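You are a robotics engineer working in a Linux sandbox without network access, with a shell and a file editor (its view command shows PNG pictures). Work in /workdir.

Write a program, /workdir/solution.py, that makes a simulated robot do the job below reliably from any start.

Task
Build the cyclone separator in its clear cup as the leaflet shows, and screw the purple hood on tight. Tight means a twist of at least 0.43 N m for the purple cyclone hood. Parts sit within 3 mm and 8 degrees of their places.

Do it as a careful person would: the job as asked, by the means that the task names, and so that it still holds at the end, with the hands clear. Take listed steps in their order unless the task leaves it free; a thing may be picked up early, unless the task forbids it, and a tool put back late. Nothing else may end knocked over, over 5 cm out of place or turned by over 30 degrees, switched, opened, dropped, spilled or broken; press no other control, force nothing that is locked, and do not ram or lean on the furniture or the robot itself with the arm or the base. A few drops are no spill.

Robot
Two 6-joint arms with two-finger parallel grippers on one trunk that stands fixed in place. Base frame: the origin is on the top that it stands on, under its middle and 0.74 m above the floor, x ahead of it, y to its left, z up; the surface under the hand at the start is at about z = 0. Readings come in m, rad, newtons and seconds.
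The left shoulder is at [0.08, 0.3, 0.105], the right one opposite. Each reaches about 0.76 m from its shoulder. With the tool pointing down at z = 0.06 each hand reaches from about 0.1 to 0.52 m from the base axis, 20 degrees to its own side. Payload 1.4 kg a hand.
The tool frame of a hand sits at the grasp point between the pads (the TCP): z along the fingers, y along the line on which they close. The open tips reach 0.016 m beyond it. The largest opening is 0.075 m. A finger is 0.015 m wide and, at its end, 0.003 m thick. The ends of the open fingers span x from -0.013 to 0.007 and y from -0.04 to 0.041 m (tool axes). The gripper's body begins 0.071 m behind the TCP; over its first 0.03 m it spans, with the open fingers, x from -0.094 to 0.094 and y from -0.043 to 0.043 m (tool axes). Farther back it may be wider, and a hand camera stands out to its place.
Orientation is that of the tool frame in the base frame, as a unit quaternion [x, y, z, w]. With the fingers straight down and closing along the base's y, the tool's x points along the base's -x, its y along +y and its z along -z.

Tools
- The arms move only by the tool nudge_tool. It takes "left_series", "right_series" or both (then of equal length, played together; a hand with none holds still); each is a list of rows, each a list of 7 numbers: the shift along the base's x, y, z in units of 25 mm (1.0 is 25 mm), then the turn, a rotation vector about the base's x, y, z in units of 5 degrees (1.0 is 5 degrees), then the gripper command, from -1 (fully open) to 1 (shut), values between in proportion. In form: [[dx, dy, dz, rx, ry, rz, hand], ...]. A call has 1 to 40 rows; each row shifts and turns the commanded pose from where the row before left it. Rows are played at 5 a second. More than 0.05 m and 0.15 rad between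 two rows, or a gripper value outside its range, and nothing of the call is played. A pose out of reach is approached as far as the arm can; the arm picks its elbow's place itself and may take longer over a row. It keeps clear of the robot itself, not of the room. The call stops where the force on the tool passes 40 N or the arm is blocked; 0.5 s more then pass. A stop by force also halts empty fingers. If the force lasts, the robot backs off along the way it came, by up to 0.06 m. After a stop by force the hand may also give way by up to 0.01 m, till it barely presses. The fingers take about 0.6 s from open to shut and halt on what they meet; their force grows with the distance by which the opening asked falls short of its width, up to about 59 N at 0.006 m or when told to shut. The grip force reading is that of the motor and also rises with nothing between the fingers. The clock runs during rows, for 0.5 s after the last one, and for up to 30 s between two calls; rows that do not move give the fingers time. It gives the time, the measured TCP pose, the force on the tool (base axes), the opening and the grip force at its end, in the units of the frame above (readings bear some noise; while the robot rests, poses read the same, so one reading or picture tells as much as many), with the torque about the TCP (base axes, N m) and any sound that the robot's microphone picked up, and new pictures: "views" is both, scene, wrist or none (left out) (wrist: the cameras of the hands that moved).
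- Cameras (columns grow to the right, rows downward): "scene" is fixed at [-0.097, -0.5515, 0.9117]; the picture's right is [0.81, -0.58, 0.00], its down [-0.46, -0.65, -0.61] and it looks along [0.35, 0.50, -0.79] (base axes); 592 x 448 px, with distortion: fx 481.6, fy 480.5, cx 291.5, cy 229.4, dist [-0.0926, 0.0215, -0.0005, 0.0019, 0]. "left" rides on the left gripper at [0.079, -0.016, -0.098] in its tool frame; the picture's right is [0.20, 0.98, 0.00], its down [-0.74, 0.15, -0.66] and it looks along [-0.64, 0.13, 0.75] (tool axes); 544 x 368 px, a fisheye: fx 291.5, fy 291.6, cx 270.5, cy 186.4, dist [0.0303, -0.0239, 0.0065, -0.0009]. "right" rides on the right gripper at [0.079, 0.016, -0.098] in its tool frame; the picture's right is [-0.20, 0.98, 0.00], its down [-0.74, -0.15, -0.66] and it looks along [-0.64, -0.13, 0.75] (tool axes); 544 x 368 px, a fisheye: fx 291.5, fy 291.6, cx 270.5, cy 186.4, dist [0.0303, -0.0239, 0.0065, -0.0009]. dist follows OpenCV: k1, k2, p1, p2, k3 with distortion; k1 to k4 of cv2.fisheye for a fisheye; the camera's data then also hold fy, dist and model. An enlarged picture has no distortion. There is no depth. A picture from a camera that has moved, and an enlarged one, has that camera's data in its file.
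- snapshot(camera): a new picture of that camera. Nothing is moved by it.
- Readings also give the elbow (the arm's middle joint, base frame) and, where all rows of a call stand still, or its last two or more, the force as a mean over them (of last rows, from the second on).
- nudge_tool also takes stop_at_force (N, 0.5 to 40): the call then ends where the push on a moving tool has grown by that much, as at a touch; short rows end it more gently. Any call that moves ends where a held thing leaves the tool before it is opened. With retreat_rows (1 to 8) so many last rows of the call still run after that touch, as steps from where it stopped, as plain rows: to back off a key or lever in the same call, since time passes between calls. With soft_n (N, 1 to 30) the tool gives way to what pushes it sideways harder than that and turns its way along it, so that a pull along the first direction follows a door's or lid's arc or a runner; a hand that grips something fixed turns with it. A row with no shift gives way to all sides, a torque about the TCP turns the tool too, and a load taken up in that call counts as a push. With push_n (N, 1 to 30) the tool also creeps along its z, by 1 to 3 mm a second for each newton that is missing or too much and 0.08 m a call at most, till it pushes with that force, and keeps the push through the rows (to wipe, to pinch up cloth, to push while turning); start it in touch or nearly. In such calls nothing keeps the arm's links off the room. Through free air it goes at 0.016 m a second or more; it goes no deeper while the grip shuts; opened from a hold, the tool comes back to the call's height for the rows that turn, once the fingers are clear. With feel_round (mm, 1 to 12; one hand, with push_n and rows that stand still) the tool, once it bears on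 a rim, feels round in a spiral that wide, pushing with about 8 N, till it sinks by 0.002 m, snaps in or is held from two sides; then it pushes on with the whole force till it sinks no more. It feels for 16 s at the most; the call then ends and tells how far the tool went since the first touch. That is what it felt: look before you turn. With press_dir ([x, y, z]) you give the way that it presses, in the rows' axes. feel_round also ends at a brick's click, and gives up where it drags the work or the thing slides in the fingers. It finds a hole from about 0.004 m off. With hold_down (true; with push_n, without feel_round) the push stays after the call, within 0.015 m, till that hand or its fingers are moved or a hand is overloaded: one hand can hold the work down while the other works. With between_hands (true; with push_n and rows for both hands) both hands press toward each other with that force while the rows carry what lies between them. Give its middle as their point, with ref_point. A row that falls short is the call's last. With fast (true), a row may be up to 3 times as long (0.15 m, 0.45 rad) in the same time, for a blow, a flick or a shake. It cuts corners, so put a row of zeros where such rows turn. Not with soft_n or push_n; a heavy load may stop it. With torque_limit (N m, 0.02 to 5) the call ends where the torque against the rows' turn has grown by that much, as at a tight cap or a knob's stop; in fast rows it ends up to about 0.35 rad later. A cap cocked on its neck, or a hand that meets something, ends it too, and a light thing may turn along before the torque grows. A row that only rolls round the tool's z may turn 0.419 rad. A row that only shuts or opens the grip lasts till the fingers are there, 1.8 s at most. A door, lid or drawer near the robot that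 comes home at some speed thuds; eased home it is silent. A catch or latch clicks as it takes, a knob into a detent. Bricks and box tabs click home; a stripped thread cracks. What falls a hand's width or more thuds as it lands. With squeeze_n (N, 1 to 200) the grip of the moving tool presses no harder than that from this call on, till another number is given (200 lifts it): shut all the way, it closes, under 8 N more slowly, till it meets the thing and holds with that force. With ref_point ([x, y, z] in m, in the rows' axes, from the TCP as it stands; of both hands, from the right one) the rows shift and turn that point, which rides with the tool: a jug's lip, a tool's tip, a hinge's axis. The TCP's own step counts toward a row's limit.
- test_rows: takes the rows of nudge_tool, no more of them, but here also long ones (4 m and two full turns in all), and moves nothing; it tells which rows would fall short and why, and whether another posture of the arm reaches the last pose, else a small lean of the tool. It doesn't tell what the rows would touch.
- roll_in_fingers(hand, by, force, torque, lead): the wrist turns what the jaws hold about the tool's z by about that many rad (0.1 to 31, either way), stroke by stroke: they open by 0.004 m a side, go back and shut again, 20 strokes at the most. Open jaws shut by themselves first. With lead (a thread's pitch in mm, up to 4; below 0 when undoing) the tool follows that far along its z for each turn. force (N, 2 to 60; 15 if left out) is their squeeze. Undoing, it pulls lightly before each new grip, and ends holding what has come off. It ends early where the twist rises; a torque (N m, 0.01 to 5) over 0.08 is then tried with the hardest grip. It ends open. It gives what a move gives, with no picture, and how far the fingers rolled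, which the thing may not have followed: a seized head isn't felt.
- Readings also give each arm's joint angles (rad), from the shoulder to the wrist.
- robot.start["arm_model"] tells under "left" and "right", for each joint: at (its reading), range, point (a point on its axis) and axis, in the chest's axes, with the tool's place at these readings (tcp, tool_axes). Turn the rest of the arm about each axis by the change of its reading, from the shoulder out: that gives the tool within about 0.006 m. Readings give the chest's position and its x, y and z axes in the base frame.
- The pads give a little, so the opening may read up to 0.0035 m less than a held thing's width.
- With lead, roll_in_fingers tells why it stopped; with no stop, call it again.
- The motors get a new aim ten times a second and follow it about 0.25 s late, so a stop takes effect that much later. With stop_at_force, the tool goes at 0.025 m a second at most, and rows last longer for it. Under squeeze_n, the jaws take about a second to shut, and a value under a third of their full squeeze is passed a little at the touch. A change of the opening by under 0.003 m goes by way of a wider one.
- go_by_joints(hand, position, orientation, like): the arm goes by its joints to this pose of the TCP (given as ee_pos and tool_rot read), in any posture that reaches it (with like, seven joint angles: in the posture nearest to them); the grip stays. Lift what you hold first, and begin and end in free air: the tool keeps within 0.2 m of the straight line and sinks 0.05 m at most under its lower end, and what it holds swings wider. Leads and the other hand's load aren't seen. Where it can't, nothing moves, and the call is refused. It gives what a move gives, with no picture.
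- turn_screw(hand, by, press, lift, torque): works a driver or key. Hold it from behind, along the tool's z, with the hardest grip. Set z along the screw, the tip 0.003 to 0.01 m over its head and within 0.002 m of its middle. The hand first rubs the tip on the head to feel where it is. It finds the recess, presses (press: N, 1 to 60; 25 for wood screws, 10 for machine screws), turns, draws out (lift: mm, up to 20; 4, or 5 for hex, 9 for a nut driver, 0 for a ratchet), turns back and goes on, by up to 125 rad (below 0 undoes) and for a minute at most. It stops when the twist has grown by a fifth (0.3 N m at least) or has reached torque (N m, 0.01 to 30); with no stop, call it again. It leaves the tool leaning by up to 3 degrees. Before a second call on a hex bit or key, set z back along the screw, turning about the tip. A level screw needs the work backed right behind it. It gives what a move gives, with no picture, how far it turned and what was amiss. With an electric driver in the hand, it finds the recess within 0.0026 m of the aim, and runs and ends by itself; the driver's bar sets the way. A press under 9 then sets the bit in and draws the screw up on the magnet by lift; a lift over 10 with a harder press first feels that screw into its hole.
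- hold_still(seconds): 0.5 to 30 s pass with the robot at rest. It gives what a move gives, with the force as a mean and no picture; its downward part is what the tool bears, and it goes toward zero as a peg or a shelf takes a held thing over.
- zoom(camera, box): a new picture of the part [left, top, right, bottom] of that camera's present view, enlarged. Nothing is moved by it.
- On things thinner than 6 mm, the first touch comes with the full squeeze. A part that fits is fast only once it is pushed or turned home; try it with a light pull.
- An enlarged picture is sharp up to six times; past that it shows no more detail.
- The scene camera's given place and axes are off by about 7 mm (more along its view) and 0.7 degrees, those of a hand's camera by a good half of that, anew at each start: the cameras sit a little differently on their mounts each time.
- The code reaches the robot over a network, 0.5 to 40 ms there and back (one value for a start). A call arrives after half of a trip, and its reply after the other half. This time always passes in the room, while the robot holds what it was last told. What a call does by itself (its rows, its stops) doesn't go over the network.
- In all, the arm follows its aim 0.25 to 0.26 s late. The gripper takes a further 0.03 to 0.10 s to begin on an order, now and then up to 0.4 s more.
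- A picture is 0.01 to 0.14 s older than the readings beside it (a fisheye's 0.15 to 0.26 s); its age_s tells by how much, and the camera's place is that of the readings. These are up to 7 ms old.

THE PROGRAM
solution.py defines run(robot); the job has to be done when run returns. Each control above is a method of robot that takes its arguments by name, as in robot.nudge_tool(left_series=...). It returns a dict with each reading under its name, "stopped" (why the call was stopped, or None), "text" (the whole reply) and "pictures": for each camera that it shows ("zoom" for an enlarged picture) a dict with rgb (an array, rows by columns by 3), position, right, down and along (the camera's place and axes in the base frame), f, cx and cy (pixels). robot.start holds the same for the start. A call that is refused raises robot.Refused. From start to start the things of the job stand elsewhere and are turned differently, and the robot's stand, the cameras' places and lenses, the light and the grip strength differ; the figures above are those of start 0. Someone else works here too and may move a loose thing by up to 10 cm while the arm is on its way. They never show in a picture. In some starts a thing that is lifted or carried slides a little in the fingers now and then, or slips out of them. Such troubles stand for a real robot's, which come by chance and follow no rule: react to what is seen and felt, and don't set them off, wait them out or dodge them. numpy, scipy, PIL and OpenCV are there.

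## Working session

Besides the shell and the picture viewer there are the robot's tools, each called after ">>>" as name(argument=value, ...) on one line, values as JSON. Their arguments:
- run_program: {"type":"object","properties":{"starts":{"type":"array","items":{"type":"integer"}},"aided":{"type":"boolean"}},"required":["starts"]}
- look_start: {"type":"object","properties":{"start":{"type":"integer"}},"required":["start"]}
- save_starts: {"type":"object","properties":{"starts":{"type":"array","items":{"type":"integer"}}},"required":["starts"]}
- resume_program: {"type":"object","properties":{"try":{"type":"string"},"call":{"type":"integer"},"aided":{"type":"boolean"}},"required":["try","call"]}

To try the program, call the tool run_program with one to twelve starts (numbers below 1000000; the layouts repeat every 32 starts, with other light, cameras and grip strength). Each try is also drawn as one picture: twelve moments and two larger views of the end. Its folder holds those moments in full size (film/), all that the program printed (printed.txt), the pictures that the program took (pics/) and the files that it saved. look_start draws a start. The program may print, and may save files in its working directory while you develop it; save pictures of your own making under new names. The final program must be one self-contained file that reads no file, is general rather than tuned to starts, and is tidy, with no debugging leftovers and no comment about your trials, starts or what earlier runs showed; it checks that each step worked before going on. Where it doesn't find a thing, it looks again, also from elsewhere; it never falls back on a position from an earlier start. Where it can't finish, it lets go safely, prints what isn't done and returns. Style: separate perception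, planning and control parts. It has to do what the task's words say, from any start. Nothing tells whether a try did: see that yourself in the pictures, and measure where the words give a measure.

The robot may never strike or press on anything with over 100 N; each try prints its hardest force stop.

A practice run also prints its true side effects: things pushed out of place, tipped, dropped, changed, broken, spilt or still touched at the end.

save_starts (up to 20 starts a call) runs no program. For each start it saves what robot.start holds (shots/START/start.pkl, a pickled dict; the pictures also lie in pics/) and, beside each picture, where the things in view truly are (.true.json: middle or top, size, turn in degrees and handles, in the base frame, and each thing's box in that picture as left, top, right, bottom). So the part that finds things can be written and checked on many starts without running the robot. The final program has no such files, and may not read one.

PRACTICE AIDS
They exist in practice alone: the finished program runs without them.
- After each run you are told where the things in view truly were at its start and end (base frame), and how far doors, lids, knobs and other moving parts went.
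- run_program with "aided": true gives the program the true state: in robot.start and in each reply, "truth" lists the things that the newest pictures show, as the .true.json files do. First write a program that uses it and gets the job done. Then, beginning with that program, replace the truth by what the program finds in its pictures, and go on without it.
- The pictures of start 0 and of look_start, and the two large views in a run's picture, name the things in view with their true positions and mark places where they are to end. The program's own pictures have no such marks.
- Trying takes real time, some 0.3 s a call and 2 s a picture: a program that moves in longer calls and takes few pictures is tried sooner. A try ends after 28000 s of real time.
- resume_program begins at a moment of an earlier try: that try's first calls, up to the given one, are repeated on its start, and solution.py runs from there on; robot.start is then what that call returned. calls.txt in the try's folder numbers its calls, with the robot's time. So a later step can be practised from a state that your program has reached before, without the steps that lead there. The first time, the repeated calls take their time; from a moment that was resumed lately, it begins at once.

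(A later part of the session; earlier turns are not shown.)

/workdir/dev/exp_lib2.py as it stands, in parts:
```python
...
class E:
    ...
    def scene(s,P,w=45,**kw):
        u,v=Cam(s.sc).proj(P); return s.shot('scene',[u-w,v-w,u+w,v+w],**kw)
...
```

```bash
cd /workdir; cat dev/shapes0.py dev/model0.py dev/cal0.py dev/exp_lib2.py dev/base.py mk.sh
```

```text
def six(R): return [(R*np.cos(a),R*np.sin(a)) for a in np.arange(6)*np.pi/3]
PAR=dict(
 tube=dict(R=25.5,zs=47,R2=23.5,Ri=20.5),
 skirt=dict(R=50,z0=2,Rn=27.5,zn=17,Ri=24.5),
 shroud=dict(Rm=52,zf0=28,zf1=32,Rf=60.5,Ru=57,Ri=53.5,zl=32,Rl=49),
 deck=dict(R=52,t=4,Rh=35,rh=10,rk=8,a=0),
 cone=dict(R=11.7,Ri=9.5,zs=30,Rs=9.5,r0=4.5),
 disc=dict(R=50,z0=10,z1=14,Rh=35,rh=4,rp=11,a=0),
 cartridge=dict(R=27,Ri=11.5,z0=3,z1=27),
 hood=dict(R0=65,z0=10,R=63.5,z1=50,R2=28,z2=80,Rn=18,Ri=14),
 jig=dict(x0=-78,x1=102,y=78,t=9,sx0=-68,sx1=92,sy=68,sr=4,bh=25,b0=62,b1=74,bl=15,hx0=64,hx1=92,hy0=9,hy1=21,ex0=95,ex1=102,ey=15,Rc=61,zc=19),
 stand=dict(x=50,y=75,h=40,hx=25,hy=50,r=10),
)
def build(name,q):
    g=type('g',(),q)
    if name=='tube': return Shape([(g.Ri,0,0),(g.R,0),(g.R,g.zs),(g.R2,g.zs,0),(g.R2,67),(g.Ri,67),(g.Ri,0,0)])
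    if name=='skirt': return Shape([(g.R,0),(g.R,g.z0,0),(g.Rn,g.zn),(g.Rn,28),(g.Ri,28),(g.Ri,g.zn),(g.R,0,0)])
    if name=='shroud': return Shape([(g.Rl,0),(g.Rm,0),(g.Rm,g.zf0,0),(g.Rf,g.zf0),(g.Rf,g.zf1),(g.Ru,g.zf1,0),(g.Ru,50),(g.Ri,50),(g.Ri,g.zl,0),(g.Rl,g.zl),(g.Rl,0,0)])
    if name=='deck': return Shape([(0,0),(g.R,0),(g.R,g.t),(g.rk,g.t),(g.rk,20),(0,20)],holes=[(x,y,g.rh,0,g.t) for x,y in six(g.Rh)])
    if name=='cone': return Shape([(0,0),(g.r0,0),(g.Rs,g.zs,0),(g.R,g.zs),(g.R,54),(g.Ri,54),(g.Ri,g.zs,0),(0,g.zs)])
    if name=='disc': return Shape([(0,g.z0),(g.R,g.z0),(g.R,g.z1),(g.rp,g.z1),(g.rp,36),(0,36)],holes=[(x,y,g.rh,0,g.z1) for x,y in six(g.Rh)])
    if name=='cartridge': return Shape([(g.Ri,0,0),(g.R,0),(g.R,30),(g.Ri,30),(g.Ri,0,0)])
    if name=='hood': return Shape([(0,0),(g.R0,0),(g.R0,g.z0,0),(g.R,g.z0),(g.R,g.z1),(g.R2,g.z2,0),(g.Rn,g.z2),(g.Rn,106),(g.Ri,106),(g.Ri,g.z2,0),(0,g.z2)])
    if name=='jig':
        z=(g.t,g.bh)
        return Shape([(0,g.t),(g.Rc,g.t),(g.Rc,g.zc),(0,g.zc)],boxes=[((g.x0,g.x1),(-g.y,g.y),(0,g.t)),((-g.b1,-g.b0),(-g.bl,g.bl),z),((-g.bl,g.bl),(g.b0,g.b1),z),((-g.bl,g.bl),(-g.b1,-g.b0),z),
            ((g.hx0,g.hx1),(g.hy0,g.hy1),z),((g.hx0,g.hx1),(-g.hy1,-g.hy0),z),((g.ex0,g.ex1),(-g.ey,g.ey),z)],
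            rings=[(x,y,g.sr,g.t+.5) for x in (g.sx0,g.sx1) for y in (-g.sy,g.sy)])
    if name=='stand': return Shape(boxes=[((-g.x,g.x),(-g.y,g.y),(g.h-5,g.h))],rings=[(x,y,g.r,g.h) for x in (-g.hx,g.hx) for y in (-g.hy,0,g.hy)])
def world(truth,par=PAR,shapes=None):
    shapes=shapes or {n:build(n,q) for n,q in par.items()}; B=[];N=[]
    for t in truth:
        n=t['name'].split()[-1]; x,y,_=t['centre']; yaw=np.radians(t['yaw'])
        if n=='cup': n='jig'; x-=0.016; yaw=0
        if n=='stand': yaw+=np.pi/2
        if n in shapes: B.append((shapes[n],pose(rz(yaw),(x,y,0)))); N.append(n)
    return B,N
def nominal_mount(h):
    s=SIDE[h]; r=np.array([0.2028*s,0.9792,0]); a=np.array([-0.643,0.1333*s,0.754]); r/=np.linalg.norm(r); a-=r*(a@r); a/=np.linalg.norm(a)
    return pose(np.c_[r,np.cross(a,r),a],(0.079,-0.016*s,-0.098))
class Arm:
    def __init__(s,h,x=None): s.h=h; s.x=np.zeros(18) if x is None else np.array(x); s.M=nominal_mount(h)
    def base(s): return twist(s.x[6:12],np.array([BASE_X,BASE_Y*SIDE[s.h],0]))
    def tool(s,q): p,R=fk(s.h,q6(q)+s.x[:6]); return s.base()@pose(R,p)
    def mount(s): return twist(s.x[12:18],s.M[:3,3])@s.M
    def cam(s,q): return s.tool(q)@s.mount()
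    def solve(s,T):
        T=inv(s.base())@T; q=ik(s.h,T[:3,3],T[:3,:3]); return None if q is None else q-s.x[:6]
CAL0={'right': [0.00825, -0.00517, 0.00423, 0.08508, 0.01051, 0.0421, 0.0209, -0.00289, -0.00624, -0.00573, -0.0048, 1e-05, 0.00505, -0.00149, -0.00281, -0.00017, -0.00265, 0.00115], 'left': [-0.00838, -0.00068, -0.00566, 0.03035, -0.02589, 0.03812, 0.00649, 0.00357, -0.00677, 0.00364, -0.01264, 1e-05, 0.00227, 0.00124, -0.00519, -0.00061, 0.00793, -0.00091]}
import time,pickle,os
d=np.radians
DEAD=d([0.3,0.75,0.5,0.45,0.3,0.3])
class E:
    def __init__(s,robot,cal):
        s.r=robot; s.last=robot.start; s.A={h:Arm(h,cal[h]) for h in SIDE}; s.log=[]
        s.qc={h:s.q(h) for h in SIDE}; s.w={h:s.last[h+'_gripper_width'] for h in SIDE}; s.dir={h:np.zeros(6) for h in SIDE}
        s.truth={}; s.moves=[]
    def q(s,h): return q6(s.last[h+'_joint angles'])
    def tool(s,h): return s.A[h].tool(s.q(h))
    def note(s,r):
        s.last=r
        extra=[l for l in r['text'].split('\n') if not l.startswith(('left','right','chest','clock','truth'))]
        if extra: print('   >>',extra)
    def play(s,h,Qs,**kw):
        if np.abs(Qs[0]-s.qc[h]).max()>0.06: Qs=[(Qs[0]+s.qc[h])/2]+list(Qs)
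        rows=[]; pp,RR=fk(h,s.qc[h]); g=float(np.clip(1-2*s.w[h]/0.075,-1,1))
        for q in Qs:
            pn,Rn=fk(h,q); rows.append([float(v) for v in [*((pn-pp)/0.025),*(rotv(Rn@RR.T)/d(5)),g]]); pp,RR=pn,Rn
        q0=s.q(h); qc0=s.qc[h]
        while rows: s.note(s.r.nudge_tool(**{h+'_series':rows[:40]},**kw)); rows=rows[40:]
        s.qc[h]=Qs[-1]; s.moves.append((h,q0,qc0,np.array(Qs),s.q(h),s.last[h+'_ft_force'],s.last[h+'_gripper_width'],s.last['stopped']))
    def reset(s,h):
        s.note(s.r.go_by_joints(hand=h,position=list(s.last[h+'_ee_pos']),orientation=list(s.last[h+'_tool_rot'])) if 0 else s.last)
    def absolute(s,h,T):
        q=s.sol(h,T); p,R=fk(h,q); s.note(s.r.go_by_joints(hand=h,position=[float(v) for v in p],orientation=[float(v) for v in Rot.from_matrix(R).as_quat()])); s.qc[h]=q
        print('abs lag',np.round(np.degrees(q-s.q(h)),2),s.last['clock'])
    def ok(s,h,T):
        q=s.A[h].solve(T)
        if margin(q)<0.02: return False
        pp,RR=fk(h,s.qc[h]); pn,Rn=fk(h,q)
        t=s.r.test_rows(**{h+'_series':[[float(v) for v in [*((pn-pp)/0.025),*(rotv(Rn@RR.T)/d(5)),0]]]})['text']
        if 'every row is in reach' not in t: print('NOT OK',t[:300])
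        return 'every row is in reach' in t
    def sol(s,h,T):
        q=s.A[h].solve(T); assert margin(q)>0,(h,T,q); return q
    def go(s,h,T,step=0.03,line=False,**kw):
        q1=s.sol(h,T); q0=s.q(h); T0=s.tool(h)
        n=int(max(np.linalg.norm(T[:3,3]-T0[:3,3])/step,np.linalg.norm(rotv(T[:3,:3]@T0[:3,:3].T))/0.08,np.abs(q1-q0).max()/0.1))+1
        if line:
            w=rotv(T[:3,:3]@T0[:3,:3].T); Q=[s.sol(h,pose(rotm(w*t)@T0[:3,:3],T0[:3,3]+t*(T[:3,3]-T0[:3,3]))) for t in np.arange(1,n+1)/n]
        else: Q=[q0+(q1-q0)*t for t in np.arange(1,n+1)/n]
        dq=np.diff([q0]+Q,axis=0); lag=s.qc[h]-q0; out=[]
        for q,v in zip(Q,dq):
            big=np.abs(v)>d(0.06); lag=np.where(big,DEAD*np.sign(v),lag); out.append(q+lag)
        s.play(h,out+[out[-1]]*(n>2),**kw); s.rep(h,T,'go')
    def fine(s,h,T,tol=0.0007,n=5):
        for i in range(n):
            if np.linalg.norm((s.tool(h)-T)[:3,3])<tol: break
            e=s.sol(h,T)-s.q(h); lag=s.qc[h]-s.q(h)
            new=np.where(e*lag>0,np.sign(e)*np.maximum(np.abs(lag),0.7*DEAD),np.sign(e)*DEAD*0.7)
            s.play(h,[np.where(np.abs(e)>d(0.07),s.q(h)+e+new,s.qc[h])])
        s.rep(h,T,'fine%d'%i)
    def fine(s,h,T,tol=0.0012,n=3):
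        sg=np.where(s.qc[h]>=s.q(h),1.,-1.); lag=DEAD*sg; errs=[]
        for i in range(n):
            errs.append(round(float(np.linalg.norm((s.tool(h)-T)[:2,3]))*1000,1))
            if errs[-1]<tol*1000: break
            t=s.sol(h,T); e=t-s.q(h); m=np.abs(e)>d(np.array([.06,.06,.06,.1,.1,.2]))
            if i: lag=np.where(was,lag+0.8*e,lag)
            back=np.where(m,t-sg*(DEAD+d(0.5)),s.qc[h]); end=np.where(m,t+lag,s.qc[h]); was=m
            s.play(h,[back,back,(back+end)/2,end])
        s.rep(h,T,'fine%s'%errs)
    def rep(s,h,T,tag):
        if tag=='go' and not s.last['stopped']: return
        M=s.tool(h); print('%6.1f'%s.last['clock'],tag,h[0],'z %.1f'%(M[2,3]*1000),'err',np.round((M-T)[:3,3]*1000,1),np.round(np.degrees(rotv(M[:3,:3]@T[:3,:3].T)),1),'F',s.last[h+'_ft_force'],'M',s.last[h+'_moment'],'w',s.last[h+'_gripper_width'],s.last[h+'_grip_force'],s.last['stopped'] or '')
    def grip(s,h,w,**kw):
        s.w[h]=w; s.play(h,[s.qc[h]]*3,**kw); print('   grip',w,s.last[h+'_gripper_width'],s.last[h+'_grip_force'])
    def shot(s,cam,box=None,tag='',show=()):
        if box is not None: box=np.clip(box,0,[592,448,592,448] if cam=='scene' else [544,368,544,368])
        r=s.r.snapshot(camera=cam) if box is None else s.r.zoom(camera=cam,box=[int(b) for b in box])
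        pic=list(r['pictures'].values())[0]
        s.log.append(dict(cam=cam,tag=tag,box=box,pic=pic,truth=r.get('truth'),read={k:v for k,v in s.last.items() if k not in('pictures','truth','text','arm_model')}))
        for t in r.get('truth') or []:
            if any(n in t['name'] for n in show): np.linalg.norm(np.array(t['centre'][:2])-s.tool(cam)[:2,3])<0.07 and print('   TRUE',t['name'],t['centre'],t['yaw'],t['tilt'],t['foot_top_z'])
        return r
    def scene(s,P,w=45,**kw):
        u,v=Cam(s.sc).proj(P); return s.shot('scene',[u-w,v-w,u+w,v+w],**kw)
    def save(s): pickle.dump(s.log,open('log.pkl','wb')); pickle.dump(s.moves,open('moves.pkl','wb')); print((' '*199+'\n')*13)
def up(T,z): return pose(None,(0,0,z))@T
def run(robot):
    x=E(robot,CAL0); x.sc={'position':[-0.097,-0.5515,0.9117],'right':[0.815,-0.5794,0.0],'down':[-0.4592,-0.646,-0.6098],'along':[0.3533,0.497,-0.7926],'f':481.6,'cx':291.5,'cy':229.4}
    try: script(x,robot)
    except Exception:
        import traceback; print(traceback.format_exc()[-700:])
    x.save()
CUP=np.array([0.292,0.065,0])
def pick(x,h,name,p,yaw,pitch,w,zc=0.15,**kw):
    T=pose(ori(d(yaw),d(pitch)),p); x.w[h]=w
    x.go(h,up(T,zc-p[2])); x.go(h,up(T,0.04),line=True); x.fine(h,up(T,0.04)); x.shot(h,tag='pre '+name)
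    x.go(h,T,0.01,line=True); x.fine(h,T); x.grip(h,0,**kw); x.rep(h,T,'held'); x.shot(h,tag='grip '+name,show=[name])
    x.go(h,up(T,zc-p[2]),line=True); x.shot(h,tag='lifted '+name,show=[name]); print(x.tool(h)[:3,3])
def lower(x,h,name,T,z0,z1,step=0.003,fmax=8):
    x.go(h,up(T,z0-T[2,3]),line=True); x.fine(h,up(T,z0-T[2,3])); x.shot(h,tag='over '+name,show=[name]); x.scene(CUP+[0,0,.08],tag='over '+name)
    off=x.qc[h]-x.q(h)
    for z in np.arange(z0-step,z1,-step):
        W=up(T,z-T[2,3]); q=x.sol(h,W); v=q-x.sol(h,up(W,0.003)); off=np.where(np.abs(v)>d(0.1),DEAD*np.sign(v),off)
        x.play(h,[q+off]); x.rep(h,W,'down')
        if x.last[h+'_ft_force'][2]>fmax or x.last['stopped']: break
    x.shot(h,tag='down '+name,show=[name])
def release(x,h,name,w,z=0.06):
    T=x.tool(h); x.play(h,[x.q(h)]); x.grip(h,w); x.go(h,up(T,z),0.015,line=True); x.shot(h,tag='after '+name,show=[name]); x.scene(CUP+[0,0,.08],tag='after '+name)
import pickle,numpy as np,cv2
exec(open('/workdir/dev/kin.py').read()); exec(open('/workdir/dev/cam.py').read())
from scipy.optimize import least_squares
np.set_printoptions(precision=4,suppress=True,linewidth=160)
exec(open('/workdir/dev/geo.py').read()); exec(open('/workdir/dev/shapes0.py').read())
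def tile(ims,cols,path='/tmp/m.png'):
    h=max(i.shape[0] for i in ims); w=max(i.shape[1] for i in ims); M=np.zeros((h*((len(ims)+cols-1)//cols),w*cols,3),np.uint8)
    for k,i in enumerate(ims): M[k//cols*h:k//cols*h+i.shape[0],k%cols*w:k%cols*w+i.shape[1]]=i
    cv2.imwrite(path,M[...,::-1])
exec(open('/workdir/dev/model0.py').read()); exec(open('/workdir/dev/cal0.py').read())
def plot(series,size=(900,260),title=''):
    W,H=size; im=np.full((H,W,3),255,np.uint8); S=[(np.arange(len(s)),np.asarray(s,float)) if np.ndim(s)==1 else np.asarray(s,float) for s in series]
    x0=min(s[0].min() for s in S);x1=max(s[0].max() for s in S);y0=min(s[1].min() for s in S);y1=max(s[1].max() for s in S)
    for y in np.linspace(y0,y1,5):
        v=int(H-15-(y-y0)/(y1-y0+1e-12)*(H-30)); cv2.line(im,(60,v),(W,v),(220,220,220)); cv2.putText(im,'%.3g'%y if abs(y)<10 else '%.2f'%y,(2,v+4),0,.4,(0,0,0))
    cv2.putText(im,'%s  x %.3g..%.3g'%(title,x0,x1),(70,12),0,.45,(0,0,0))
    for (x,y),c in zip(S,[(0,0,0),(220,0,0),(0,0,220),(0,150,0),(200,120,0),(150,0,150)]*3):
        P=np.c_[65+(x-x0)/(x1-x0+1e-12)*(W-75),H-15-(y-y0)/(y1-y0+1e-12)*(H-30)].astype(np.int32); cv2.polylines(im,[P],False,c,1,cv2.LINE_AA)
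        for p in P: cv2.circle(im,tuple(int(v) for v in p),2,c,-1)
    return im
cat dev/kin.py dev/cam.py dev/geo.py dev/model0.py dev/cal0.py dev/exp_lib2.py dev/$1.py > solution.py
```

View /workdir/start0/pics/000_scene.png

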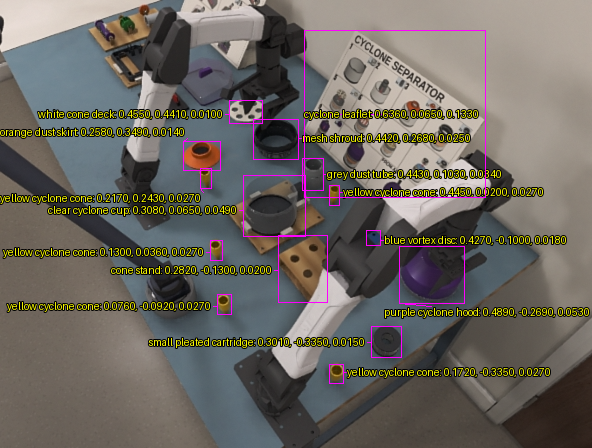

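View /workdir/start0/pics/000_right.png

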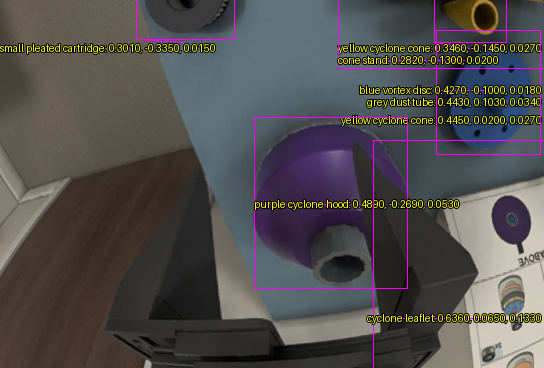

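```bash
cd /workdir; ls shots/0 shots/0/pics; python3 - <<'E'
import json,glob,pickle,numpy as np
for s in range(16):
    f=glob.glob(f'shots/{s}/pics/*scene.true.json')[0]
    t=json.load(open(f))
    if s==0: print(json.dumps(t)[:1500])
    t=t if isinstance(t,list) else t.get('things',t)
    st=pickle.load(open(f'shots/{s}/start.pkl','rb'))
    print(s,'cam',np.round(st['pictures']['scene']['position'],2),'L',st['left_ee_pos'],'R',st['right_ee_pos'])
    print('   ',' '.join('%s(%.2f,%.2f)'%(x['name'].split()[-1][:4],*x['centre'][:2]) for x in t))
E
```

```text
shots/0:
pics
start.pkl

shots/0/pics:
000_left.json
000_left.png
000_left.true.json
000_right.json
000_right.png
000_right.true.json
000_scene.json
000_scene.png
000_scene.true.json
{"time_s": 0.0, "things": [{"name": "grey dust tube", "centre": [0.443, 0.103, 0.034], "size": [0.051, 0.051, 0.067], "yaw": 120.0, "tilt": 0, "foot_top_z": [0.0, 0.067], "box": [302, 158, 323, 190]}, {"name": "orange dust skirt", "centre": [0.258, 0.349, 0.014], "size": [0.1, 0.1, 0.028], "yaw": 76.0, "tilt": 0, "foot_top_z": [0.0, 0.028], "box": [183, 141, 220, 170]}, {"name": "mesh shroud", "centre": [0.442, 0.268, 0.025], "size": [0.121, 0.121, 0.05], "yaw": 62.0, "tilt": 0, "foot_top_z": [0.0, 0.05], "box": [253, 119, 298, 159]}, {"name": "white cone deck", "centre": [0.455, 0.441, 0.01], "size": [0.104, 0.102, 0.02], "yaw": 142.0, "tilt": 0, "foot_top_z": [0.0, 0.02], "box": [229, 100, 262, 123]}, {"name": "yellow cyclone cone", "centre": [0.076, -0.092, 0.027], "size": [0.024, 0.023, 0.054], "yaw": 170.0, "tilt": 0, "foot_top_z": [0.0, 0.054], "box": [217, 294, 231, 314]}, {"name": "yellow cyclone cone", "centre": [0.217, 0.243, 0.027], "size": [0.024, 0.023, 0.054], "yaw": 12.0, "tilt": 0, "foot_top_z": [0.0, 0.054], "box":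 [200, 168, 211, 188]}, {"name": "yellow cyclone cone", "centre": [0.13, 0.036, 0.027], "size": [0.024, 0.023, 0.054], "yaw": -100.0, "tilt": 0, "foot_top_z": [0.0, 0.054], "box": [210, 240, 222, 260]}, {"name": "yellow cyclone cone", "centre": [0.346, -0.145, 0.027], "size": [0.024, 0.023, 0.054], "yaw": 173.0, "tilt": 0, "foot_top_z": [0.0, 0.054]}, {"name": "yellow cyclone cone", "centre": [0.172, -0.335, 0.027], "size": [0.024, 0.023, 0.054], "y
0 cam [-0.1  -0.55  0.91] L [0.3964, 0.295, 0.1076] R [0.3984, -0.2948, 0.1218]
    tube(0.44,0.10) skir(0.26,0.35) shro(0.44,0.27) deck(0.46,0.44) cone(0.08,-0.09) cone(0.22,0.24) cone(0.13,0.04) cone(0.35,-0.14) cone(0.17,-0.34) cone(0.45,0.02) disc(0.43,-0.10) cart(0.30,-0.34) hood(0.49,-0.27) stan(0.28,-0.13) cup(0.31,0.07) leaf(0.64,0.07)
1 cam [-0.53 -1.18  1.21] L [0.3968, 0.2952, 0.1074] R [0.398, -0.2951, 0.1196]
    tube(0.12,0.16) skir(0.30,0.35) shro(0.43,0.20) deck(0.51,0.39) cone(0.17,-0.06) cone(0.14,-0.10) cone(0.39,-0.05) cone(0.46,0.01) cone(0.22,-0.22) cone(0.21,-0.10) disc(0.41,-0.15) cart(0.35,-0.30) hood(0.58,-0.29) stan(0.28,-0.13) cup(0.31,0.07) leaf(0.64,0.07)
2 cam [0.08 0.44 0.96] L [0.3959, 0.2951, 0.1129] R [0.3972, -0.2953, 0.119]
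    tube(0.13,0.03) skir(0.24,0.10) shro(0.43,0.09) deck(0.52,0.26) cone(0.28,-0.19) cone(0.46,-0.01) cone(0.47,-0.09) cone(0.17,-0.13) cone(0.20,-0.20) cone(0.13,-0.25) disc(0.42,-0.26) cart(0.25,-0.46) hood(0.44,-0.41) stan(0.28,-0.28) cove(0.43,0.47) comb(0.30,0.47)
3 cam [0.05 0.38 0.96] L [0.3965, 0.2949, 0.113] R [0.3981, -0.2949, 0.1189]
    tube(0.33,0.03) skir(0.18,0.11) shro(0.46,0.05) deck(0.45,0.20) cone(0.47,-0.10) cone(0.16,-0.08) cone(0.33,-0.48) cone(0.44,-0.18) cone(0.25,0.03) cone(0.39,-0.44) disc(0.41,-0.28) cart(0.14,-0.48) hood(0.55,-0.48) cove(0.43,0.42) stan(0.28,-0.33) comb(0.30,0.42)
4 cam [-0.17  0.57  0.9 ] L [0.3951, 0.2951, 0.1162] R [0.3965, -0.2955, 0.1193]
    tube(0.14,0.15) skir(0.25,0.29) shro(0.43,0.13) deck(0.43,0.34) cone(0.20,0.07) cone(0.17,-0.10) cone(0.33,0.10) cone(0.44,-0.13) cone(0.19,-0.32) cone(0.19,-0.06) disc(0.42,-0.21) cart(0.37,-0.35) hood(0.54,-0.37) stan(0.22,-0.20) cove(0.43,0.52) comb(0.30,0.52)
5 cam [-0.19  0.57  0.86] L [0.3973, 0.2957, 0.1132] R [0.3978, -0.2953, 0.1192]
    tube(0.16,0.11) skir(0.30,0.13) shro(0.46,0.15) deck(0.46,0.34) cone(0.50,-0.06) cone(0.46,0.02) cone(0.21,-0.37) cone(0.17,-0.13) cone(0.28,-0.40) cone(0.42,-0.06) disc(0.42,-0.18) cart(0.07,-0.12) hood(0.54,-0.36) stan(0.28,-0.23) cove(0.43,0.52) comb(0.30,0.52)
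6 cam [-0.39 -0.84  1.57] L [0.3943, 0.2954, 0.1138] R [0.3968, -0.2953, 0.1193]
    tube(0.32,0.20) skir(0.20,0.02) shro(0.40,0.05) deck(0.45,0.21) cone(0.12,-0.12) cone(0.07,-0.49) cone(0.32,-0.45) cone(0.19,-0.08) cone(0.14,-0.18) cone(0.42,-0.23) disc(0.44,-0.34) cart(0.18,-0.40) hood(0.50,-0.48) cove(0.43,0.42) stan(0.28,-0.33) comb(0.30,0.42)
7 cam [-0.06  0.18  1.45] L [0.3959, 0.2956, 0.1126] R [0.397, -0.2952, 0.1194]
    tube(0.17,0.22) skir(0.25,0.41) shro(0.43,0.26) deck(0.54,0.42) cone(0.49,-0.00) cone(0.36,-0.13) cone(0.39,-0.28) cone(0.17,-0.18) cone(0.43,0.00) cone(0.43,0.06) disc(0.46,-0.10) cart(0.30,-0.28) hood(0.49,-0.26) stan(0.28,-0.13) cup(0.31,0.07) leaf(0.64,0.07)
8 cam [-0.2   0.54  0.9 ] L [0.3972, 0.2952, 0.1132] R [0.3981, -0.2952, 0.1194]
    tube(0.40,0.34) skir(0.25,0.26) shro(0.41,0.19) deck(0.52,0.37) cone(0.22,-0.32) cone(0.45,-0.04) cone(0.27,-0.33) cone(0.25,0.14) cone(0.16,-0.18) cone(0.12,-0.08) disc(0.45,-0.15) cart(0.13,-0.00) hood(0.46,-0.32) stan(0.28,-0.18) cove(0.43,0.57) bloc(0.25,0.54)
9 cam [-0.48  0.88  1.4 ] L [0.3973, 0.2955, 0.1186] R [0.3971, -0.295, 0.1249]
    tube(0.39,-0.11) skir(0.19,0.27) shro(0.37,0.08) deck(0.37,0.27) cone(0.09,-0.42) cone(0.09,-0.09) cone(0.26,-0.44) cone(0.12,-0.03) cone(0.43,-0.30) disc(0.39,-0.22) cart(0.02,-0.16) hood(0.44,-0.43) stan(0.23,-0.28) cove(0.38,0.47) comb(0.25,0.47) bloc(0.20,0.44)
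10 cam [ 0.06 -1.16  0.73] L [0.3963, 0.2954, 0.1129] R [0.3967, -0.2953, 0.1197]
    tube(0.45,-0.11) skir(0.32,0.01) shro(0.21,-0.18) deck(0.48,0.04) cone(0.33,-0.64) cone(0.16,-0.58) cone(0.23,-0.69) cone(0.48,-0.40) cone(0.16,-0.66) cone(0.19,-0.45) disc(0.45,-0.49) cart(0.09,-0.60) hood(0.49,-0.71) cove(0.43,0.22) cup(0.31,-0.34) comb(0.30,0.22)
11 cam [-0.14  0.57  0.88] L [0.3976, 0.296, 0.1105] R [0.3989, -0.2955, 0.1189]
    tube(0.14,0.13) skir(0.24,0.27) shro(0.39,0.17) deck(0.46,0.31) cone(0.13,-0.03) cone(0.21,0.12) cone(0.38,-0.39) cone(0.45,-0.17) cone(0.37,-0.16) cone(0.43,-0.12) disc(0.46,-0.02) cart(0.17,-0.18) hood(0.55,-0.37) stan(0.28,-0.23) cove(0.43,0.52) comb(0.30,0.52)
12 cam [-0.27 -1.37  1.44] L [0.3957, 0.295, 0.114] R [0.3951, -0.2952, 0.1206]
    tube(0.47,-0.18) skir(0.24,0.00) shro(0.42,-0.06) deck(0.52,0.12) cone(0.50,-0.25) cone(0.17,-0.48) cone(0.18,-0.40) cone(0.38,-0.52) cone(0.19,-0.33) cone(0.12,-0.62) disc(0.40,-0.38) cart(0.30,-0.61) hood(0.51,-0.57) cove(0.43,0.32) comb(0.30,0.32) cup(0.31,-0.23)
13 cam [-0.03  0.29  1.02] L [0.3972, 0.2956, 0.1131] R [0.3962, -0.2954, 0.1198]
    tube(0.44,-0.33) skir(0.22,-0.06) shro(0.42,-0.14) deck(0.57,0.05) cone(0.18,-0.31) cone(0.27,-0.20) cone(0.32,-0.64) cone(0.09,-0.47) cone(0.19,-0.55) cone(0.36,-0.47) disc(0.46,-0.51) cart(0.09,-0.65) hood(0.56,-0.66) cove(0.43,0.22) cup(0.31,-0.34) comb(0.30,0.22)
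14 cam [0.03 0.16 1.19] L [0.3965, 0.2951, 0.1201] R [0.3957, -0.2952, 0.1262]
    tube(0.19,0.11) skir(0.34,0.44) shro(0.43,0.26) deck(0.56,0.44) cone(0.37,-0.22) cone(0.10,0.12) cone(0.16,-0.22) cone(0.49,0.08) cone(0.43,0.04) cone(0.11,-0.07) disc(0.44,-0.08) cart(0.36,-0.32) hood(0.52,-0.26) stan(0.28,-0.13) cup(0.31,0.07) leaf(0.64,0.07)
15 cam [-0.31  0.49  0.73] L [0.3981, 0.2958, 0.112] R [0.3973, -0.2948, 0.1192]
    tube(0.15,-0.01) skir(0.26,0.13) shro(0.44,0.13) deck(0.49,0.29) cone(0.18,-0.09) cone(0.19,-0.35) cone(0.21,-0.48) cone(0.38,-0.19) cone(0.12,-0.10) cone(0.31,-0.48) disc(0.46,-0.13) cart(0.16,-0.24) hood(0.44,-0.30) stan(0.28,-0.28) cove(0.43,0.47) comb(0.30,0.47)
```

```bash
cd /workdir; cat dev/e13.py; grep -v '^ *$' runs/020_start0/printed.txt | cut -c1-170 | tail -60; python3 - <<'E'
import json,glob
for s in (2,10,13):
    t=json.load(open(glob.glob(f'shots/{s}/pics/*scene.true.json')[0]))['things']
    for x in t[13:]: print(s,x['name'],x['centre'],x['size'],x['yaw'])
E
```

```text
def tru(x,h,*names,box=None,tag='look'):
    r=x.shot(h,box,tag=tag); out=None
    for t in r['truth']:
        if any(n in t['name'] for n in names): print('     T',t['name'][-6:],t['centre'],t['yaw'],t['tilt'],t['foot_top_z'],end=';'); out=t
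    if names: print()
    return out
def side(x,h,P,w=90):
    c=Cam(dict(position=[0,0,0],right=[1,0,0],down=[0,1,0],along=[0,0,1],f=291.5,cx=270.5,cy=186.4,model='fisheye',dist=[0.0303,-0.0239,0.0065,-0.0009]))
    u,v=c.pix(apply(inv(x.A[h].cam(x.q(h))),P)); u=np.clip(u,w,544-w); v=np.clip(v,w,368-w); return [u-w,v-w,u+w,v+w]
def script(x,robot):
    x.scene=lambda *a,**k:None; P=CUP+[0,0,0.085]
    h='right'; x.go(h,pose(ori(d(0),d(25)),(0.40,-0.295,0.2)),line=True); x.absolute(h,up(x.tool(h),-0.002))
    x.go(h,pose(ori(d(60),d(35)),(0.26,-0.08,0.2))); x.go(h,pose(ori(d(75),d(50)),(0.265,-0.04,0.12)))
    tru(x,h,tag='cup'); tru(x,h,box=side(x,h,P),tag='cup')
    for s in (-1,1): tru(x,h,box=side(x,h,P+[0.06*s,-0.015*s,0],31),tag='cup')
    x.go(h,pose(ori(d(75),d(50)),(0.25,-0.10,0.12)))
    h='left'; x.go(h,pose(ori(d(0),d(22)),(0.40,0.295,0.17)),line=True); x.absolute(h,up(x.tool(h),-0.002))
    x.go(h,pose(ori(d(-10),d(22)),(0.45,0.32,0.12))); t=tru(x,h,'shroud')
    pick(x,h,'shroud',np.array([*t['centre'][:2],0.05])+rz(d(-10))@[0,0.055,0],-10,22,0.03,zc=0.17)
    T=pose(ori(d(-40),d(22)),CUP+[0,0,0.165]+rz(d(-40))@[0,0.055,0]); x.go(h,T); x.fine(h,T)
    t=tru(x,'right','shroud',box=side(x,'right',P+[0,0,0.04]),tag='held')
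    for s in (-1,1): tru(x,'right',box=side(x,'right',P+[0.06*s,-0.015*s,0.05],31),tag='held')
    off=np.array([*(np.array(t['centre'][:2])-x.tool(h)[:2,3]),0]); T=pose(T[:3,:3],CUP-off+[0,0,0.16])
    lower(x,h,'shroud',T,0.13,0.09,step=0.004,fmax=5); tru(x,'right','shroud',box=side(x,'right',P),tag='down')
    release(x,h,'shroud',0.02,0.05); tru(x,'right','shroud',box=side(x,'right',P),tag='rel')
    for s in (-1,1): tru(x,'right',box=side(x,'right',P+[0.06*s,-0.015*s,0.0],31),tag='rel')
    x.w[h]=0.075; x.go(h,pose(ori(d(-40),d(35)),(0.29,0.22,0.2))); x.go(h,pose(ori(d(-75),d(50)),(0.27,0.215,0.125)))
    h='right'; x.go(h,pose(ori(d(25),d(35)),(0.36,-0.15,0.22)))
    pick(x,h,'hood',(0.489,-0.269,0.100),4,28,0.06,zc=0.16,squeeze_n=200)
    x.go(h,pose(ori(d(25),d(28)),(0.36,-0.15,0.23)))
    T=pose(ori(d(58),d(28)),CUP+[0,0,0.225]); x.go(h,T); tru(x,'left','hood',box=side(x,'left',P))
    T=pose(ori(d(100),d(28)),CUP+[0,0,0.218]); x.go(h,T,line=True)
    lower(x,h,'hood',T,0.218,0.16,step=0.005,fmax=8)
    tru(x,'left','hood','shroud',box=side(x,'left',P))
    for k in range(6):
        z=x.tool(h)[2,3]
        for y in range(90,0,-10):
            T=pose(ori(d(y),d(28)),CUP+[0,0,z-0.008]); x.go(h,T,line=True); x.rep(h,T,'turn %d'%y)
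            if y%30==10 or x.last[h+'_moment'][2]>0.3: tru(x,'left','hood','shroud',box=side(x,'left',P))
            if x.last[h+'_moment'][2]>0.6: return
        x.play(h,[x.q(h)]); x.grip(h,0.065); z=x.tool(h)[2,3]
        T=pose(ori(d(100),d(28)),CUP+[0,0,z+0.002]); x.go(h,T,line=True); x.grip(h,0)
  91.2 turn 20 r z 182.7 err [1.2 0.8 7.3] [ 0.5 -1.3  1. ] F [-0.6, -1.3, 2.3] M [-0.14, -0.17, 0.1] w 0.04 58.9 
  92.5 turn 10 r z 182.7 err [ 2.3 -0.3  7.4] [ 0.4 -1.3  0.8] F [-0.9, -1.9, 1.3] M [-0.06, -0.21, 0.04] w 0.04 58.9 
     T shroud [0.292, 0.065, 0.085] 33.0 1 [0.059, 0.111];     T e hood [0.294, 0.065, 0.138] -115.0 1 [0.084, 0.192];
   grip 0.065 0.0649 0.1
   grip 0 0.0401 59.4
 102.5 turn 90 r z 184.7 err [-2.   1.6  8.9] [ 1.6 -0.3  0.6] F [3.1, 2.5, 5.3] M [-0.3, 0.31, 0.08] w 0.0401 58.9 
 103.8 turn 80 r z 183.9 err [-1.9  2.   8.1] [ 1.4 -0.2  0.9] F [0.1, 0.7, 2.8] M [0.06, -0.1, 0.13] w 0.0401 58.5 
 105.2 turn 70 r z 183.2 err [-0.9  2.1  7.5] [ 1.3 -0.5  0.9] F [0.3, -0.6, 3.3] M [0.05, -0.09, 0.06] w 0.0401 59.1 
     T shroud [0.291, 0.066, 0.084] 33.0 0 [0.059, 0.109];     T e hood [0.292, 0.066, 0.137] -144.0 0 [0.084, 0.19];
 106.5 turn 60 r z 183.2 err [-0.4  2.1  7.4] [ 1.  -0.5  0.9] F [-1.0, -0.7, 4.5] M [0.04, -0.09, 0.13] w 0.0401 59.3 
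 107.9 turn 50 r z 183.0 err [-1.   2.   7.2] [ 1.  -0.6  1.1] F [-1.0, -2.1, 3.8] M [-0.02, -0.2, 0.1] w 0.0401 58.8 
 109.2 turn 40 r z 183.3 err [-0.4  1.3  7.5] [ 0.9 -0.7  1.1] F [-1.6, -2.3, 0.2] M [-0.02, -0.12, 0.06] w 0.0401 59.4 
     T shroud [0.292, 0.066, 0.084] 33.0 0 [0.059, 0.11];     T e hood [0.292, 0.066, 0.136] -174.0 0 [0.083, 0.19];
 110.6 turn 30 r z 182.3 err [-0.   1.   6.5] [ 0.7 -0.8  0.7] F [-1.1, -1.4, 0.7] M [-0.05, -0.19, 0.06] w 0.0401 58.6 
 111.9 turn 20 r z 183.0 err [-0.3  1.   7.2] [ 0.5 -1.   0.8] F [-1.3, -1.2, 1.5] M [-0.01, -0.13, 0.06] w 0.0401 58.7 
 113.3 turn 10 r z 182.0 err [0.4 0.5 6.2] [ 0.4 -1.1  1. ] F [-1.0, -2.0, 1.0] M [-0.16, -0.11, 0.09] w 0.0401 58.7 
     T shroud [0.291, 0.065, 0.084] 33.0 0 [0.059, 0.109];     T e hood [0.292, 0.065, 0.136] 156.0 0 [0.083, 0.189];
   grip 0.065 0.0649 0.0
   grip 0 0.0402 58.8
 123.2 turn 90 r z 182.6 err [-2.4  1.1  7.5] [ 1.5 -0.1  0.4] F [0.8, 0.9, 2.2] M [-0.17, 0.18, 0.11] w 0.0402 58.4 
 124.5 turn 80 r z 182.2 err [-2.   1.5  7.1] [ 1.4 -0.2  0.6] F [2.0, 0.5, 1.0] M [0.03, 0.16, 0.07] w 0.0402 58.3 
 125.9 turn 70 r z 182.0 err [-1.   1.9  6.8] [ 1.2 -0.2  0.8] F [-1.9, -3.1, 4.1] M [0.07, -0.04, 0.09] w 0.0402 59.4 
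     T shroud [0.292, 0.066, 0.084] 34.0 0 [0.059, 0.11];     T e hood [0.292, 0.066, 0.136] 127.0 0 [0.082, 0.189];
 127.2 turn 60 r z 182.8 err [-0.6  2.6  7.7] [ 1.  -0.4  0.9] F [-0.3, -0.3, 5.1] M [0.07, -0.06, 0.1] w 0.0402 58.6 
 128.6 turn 50 r z 182.1 err [-0.5  2.4  7. ] [ 0.9 -0.5  0.9] F [-0.4, -0.8, 5.0] M [0.15, -0.04, 0.08] w 0.0402 58.5 
 129.9 turn 40 r z 182.0 err [-0.3  1.7  6.9] [ 0.9 -0.6  1. ] F [-0.7, -2.1, 0.7] M [0.11, -0.11, 0.1] w 0.0402 58.4 
     T shroud [0.292, 0.066, 0.084] 33.0 0 [0.059, 0.11];     T e hood [0.293, 0.066, 0.135] 97.0 0 [0.082, 0.189];
 131.4 turn 30 r z 182.3 err [0.8 1.8 7.2] [ 0.7 -0.7  0.7] F [0.0, -0.3, 2.4] M [0.02, -0.07, 0.12] w 0.0402 58.7 
 132.7 turn 20 r z 181.0 err [-0.2  1.2  5.9] [ 0.6 -0.7  0.7] F [-1.6, -2.6, 0.5] M [0.01, -0.18, 0.11] w 0.0402 58.4 
 134.0 turn 10 r z 181.2 err [-0.4  1.   6.1] [ 0.5 -1.   0.7] F [-1.7, -2.6, 1.0] M [0.03, -0.15, 0.06] w 0.0402 59.2 
     T shroud [0.292, 0.065, 0.084] 33.0 0 [0.059, 0.109];     T e hood [0.292, 0.065, 0.135] 67.0 0 [0.081, 0.188];
   grip 0.065 0.065 0.1
   grip 0 0.0401 58.4
 144.1 turn 90 r z 184.0 err [-3.  -0.1  8.9] [ 1.1 -0.2  0.1] F [3.3, 3.5, 5.0] M [-0.3, 0.35, 0.12] w 0.0401 59.5 
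 145.6 turn 80 r z 182.5 err [-2.   0.3  7.4] [ 1.  -0.1  0.4] F [2.3, 2.2, 3.9] M [-0.24, 0.26, 0.08] w 0.0401 59.0 
 146.9 turn 70 r z 182.5 err [-1.8  0.8  7.4] [ 1.  -0.1  0.9] F [0.0, 0.1, 1.9] M [0.07, -0.09, 0.08] w 0.0401 58.8 
     T shroud [0.291, 0.065, 0.084] 33.0 0 [0.059, 0.109];     T e hood [0.292, 0.066, 0.134] 38.0 0 [0.081, 0.187];
 148.3 turn 60 r z 181.6 err [-1.7  1.1  6.5] [ 0.8 -0.1  0.6] F [0.0, -0.9, 7.3] M [0.0, -0.06, 0.11] w 0.0401 58.2 
 149.6 turn 50 r z 181.2 err [-1.4  0.7  6.1] [ 0.8 -0.2  1. ] F [1.2, 0.2, 6.2] M [0.09, -0.09, 0.12] w 0.0401 59.0 
 151.0 turn 40 r z 181.8 err [-1.7  0.6  6.7] [ 0.8 -0.4  1. ] F [-0.9, -2.4, 0.9] M [0.08, -0.08, 0.08] w 0.0401 58.6 
     T shroud [0.291, 0.065, 0.084] 33.0 0 [0.059, 0.109];     T e hood [0.292, 0.066, 0.134] 8.0 0 [0.081, 0.187];
 152.3 turn 30 r z 181.0 err [-1.5  0.2  5.9] [ 0.7 -0.5  0.8] F [-0.8, -1.8, 1.0] M [0.01, -0.11, 0.11] w 0.0401 58.7 
 153.7 turn 20 r z 180.7 err [-2.   0.6  5.6] [ 0.7 -0.6  1.2] F [-0.1, -1.2, 1.7] M [-0.29, 0.13, 0.11] w 0.0401 58.9 
 155.0 turn 10 r z 181.5 err [-0.9  0.2  6.4] [ 0.7 -0.6  1.1] F [-1.9, -2.0, 0.0] M [-0.1, -0.13, 0.08] w 0.0401 58.9 
     T shroud [0.292, 0.065, 0.084] 33.0 0 [0.059, 0.109];     T e hood [0.292, 0.065, 0.133] -22.0 0 [0.08, 0.187];
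   grip 0.065 0.0653 0.1
   grip 0 0.0402 59.0
 164.9 turn 90 r z 182.7 err [-1.7  1.1  7.9] [1.1 0.2 0.5] F [2.2, 1.1, 4.0] M [-0.26, 0.24, 0.07] w 0.0402 59.1 
 166.2 turn 80 r z 182.5 err [-0.7  1.1  7.8] [ 1.3 -0.1  0.6] F [1.0, 1.0, 4.0] M [-0.24, -0.03, 0.05] w 0.0402 58.8 
 167.6 turn 70 r z 182.2 err [-1.7  1.1  7.5] [ 1.5 -0.3  0.8] F [0.6, 2.1, 3.1] M [-0.28, 0.11, 0.1] w 0.0402 59.5 
     T shroud [0.292, 0.065, 0.084] 33.0 0 [0.059, 0.109];     T e hood [0.292, 0.065, 0.133] -51.0 0 [0.08, 0.186];
 168.9 turn 60 r z 181.6 err [-1.4  1.5  6.9] [ 1.  -0.3  0.7] F [-0.9, -2.6, 1.4] M [0.18, 0.01, 0.12] w 0.0402 58.7 
 170.3 turn 50 r z 181.3 err [-0.3  1.4  6.6] [ 0.8 -0.2  1. ] F [-1.6, -2.3, 0.8] M [0.1, -0.13, 0.07] w 0.0402 58.6 
 171.6 turn 40 r z 180.9 err [-1.1  0.9  6.2] [ 0.9 -0.5  0.7] F [-0.5, -2.4, 0.5] M [0.1, -0.09, 0.13] w 0.0402 59.3 
     T shroud [0.292, 0.066, 0.084] 33.0 0 [0.059, 0.109];     T e hood [0.292, 0.066, 0.133] -81.0 0 [0.079, 0.186];
 173.0 turn 30 r z 180.8 err [-0.7  1.2  6.1] [ 0.6 -0.6  1. ] F [-1.6, -4.6, 1.3] M [0.13, -0.09, 0.22] w 0.0402 58.7 
 174.3 turn 20 r z 181.5 err [-0.1  1.7  6.8] [ 0.5 -0.6  2.3] F [-1.0, -3.3, 1.1] M [0.16, -0.1, 0.46] w 0.0402 58.8 
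     T shroud [0.292, 0.066, 0.084] 34.0 0 [0.059, 0.11];     T e hood [0.293, 0.066, 0.133] -99.0 0 [0.079, 0.186];
 175.7 turn 10 r z 181.4 err [-0.7  1.8  6.7] [ 0.3 -0.6  3.4] F [-0.4, -2.7, 0.0] M [0.25, -0.12, 0.71] w 0.0402 59.1 
     T shroud [0.292, 0.066, 0.084] 33.0 0 [0.059, 0.11];     T e hood [0.292, 0.066, 0.132] -108.0 0 [0.079, 0.186];
2 cone stand [0.282, -0.28, 0.02] [0.15, 0.1, 0.04] -90.0
2 clear turbo brush cover [0.426, 0.47, 0.029] [0.172, 0.136, 0.058] -90.0
2 red comb [0.302, 0.47, 0.024] [0.1, 0.007, 0.03] -90.0
10 clear turbo brush cover [0.426, 0.22, 0.029] [0.172, 0.136, 0.058] -90.0
10 clear cyclone cup [0.308, -0.335, 0.049] [0.122, 0.153, 0.08] -90.0
10 red comb [0.302, 0.22, 0.024] [0.1, 0.007, 0.03] -90.0
13 clear turbo brush cover [0.426, 0.22, 0.029] [0.172, 0.136, 0.058] -90.0
13 clear cyclone cup [0.308, -0.335, 0.049] [0.122, 0.153, 0.08] -90.0
13 red comb [0.302, 0.22, 0.024] [0.1, 0.007, 0.03] -90.0
```

```bash
cd /workdir; ls runs/008_start0/pics | head -40; cat mont.py dump.py; nproc; python3 -c "import numpy,scipy,cv2,sys; print(numpy.__version__,scipy.__version__,cv2.__version__,sys.version)"; which pyflakes flake8 pycodestyle black ruff
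```

```text
000_left.json
000_left.png
000_right.json
000_right.png
000_scene.json
000_scene.png
006_left.json
006_left.png
007_zoom.json
007_zoom.png
009_left.json
009_left.png
010_zoom.json
010_zoom.png
014_right.json
014_right.png
015_zoom.json
015_zoom.png
017_right.json
017_right.png
018_zoom.json
018_zoom.png
022_left.json
022_left.png
023_zoom.json
023_zoom.png
024_zoom.json
024_zoom.png
027_left.json
027_left.png
028_zoom.json
028_zoom.png
029_zoom.json
029_zoom.png
033_left.json
033_left.png
034_zoom.json
034_zoom.png
035_zoom.json
035_zoom.png
import sys
from PIL import Image
out=sys.argv[1]; cols=int(sys.argv[2]); scale=float(sys.argv[3]); fs=sys.argv[4:]
ims=[Image.open(f).convert('RGB') for f in fs]
ims=[i.resize((int(i.width*scale),int(i.height*scale)),Image.LANCZOS) for i in ims]
w=max(i.width for i in ims);h=max(i.height for i in ims)
rows=(len(ims)+cols-1)//cols
M=Image.new('RGB',(w*cols,h*rows))
for k,i in enumerate(ims): M.paste(i,((k%cols)*w,(k//cols)*h))
M.save(out)
import pickle,sys,glob,os
from PIL import Image
for f in glob.glob('/tmp/l*.png'): os.remove(f)
L=pickle.load(open(sys.argv[1]+'/log.pkl','rb'))
for i,l in enumerate(L): Image.fromarray(l['pic']['rgb']).save(f'/tmp/l{i:02d}.png')
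print([(i,l['cam'][0],l['tag']) for i,l in enumerate(L)])
2
2.3.5 1.16.1 4.12.0 3.13.15 (main, Aug  5 2026, 12:25:43) [GCC 15.3.0]which: no pyflakes in (/usr/local/sbin:/usr/local/bin:/usr/sbin:/usr/bin:/sbin:/bin)
which: no flake8 in (/usr/local/sbin:/usr/local/bin:/usr/sbin:/usr/bin:/sbin:/bin)
which: no pycodestyle in (/usr/local/sbin:/usr/local/bin:/usr/sbin:/usr/bin:/sbin:/bin)
which: no black in (/usr/local/sbin:/usr/local/bin:/usr/sbin:/usr/bin:/sbin:/bin)
which: no ruff in (/usr/local/sbin:/usr/local/bin:/usr/sbin:/usr/bin:/sbin:/bin)
```

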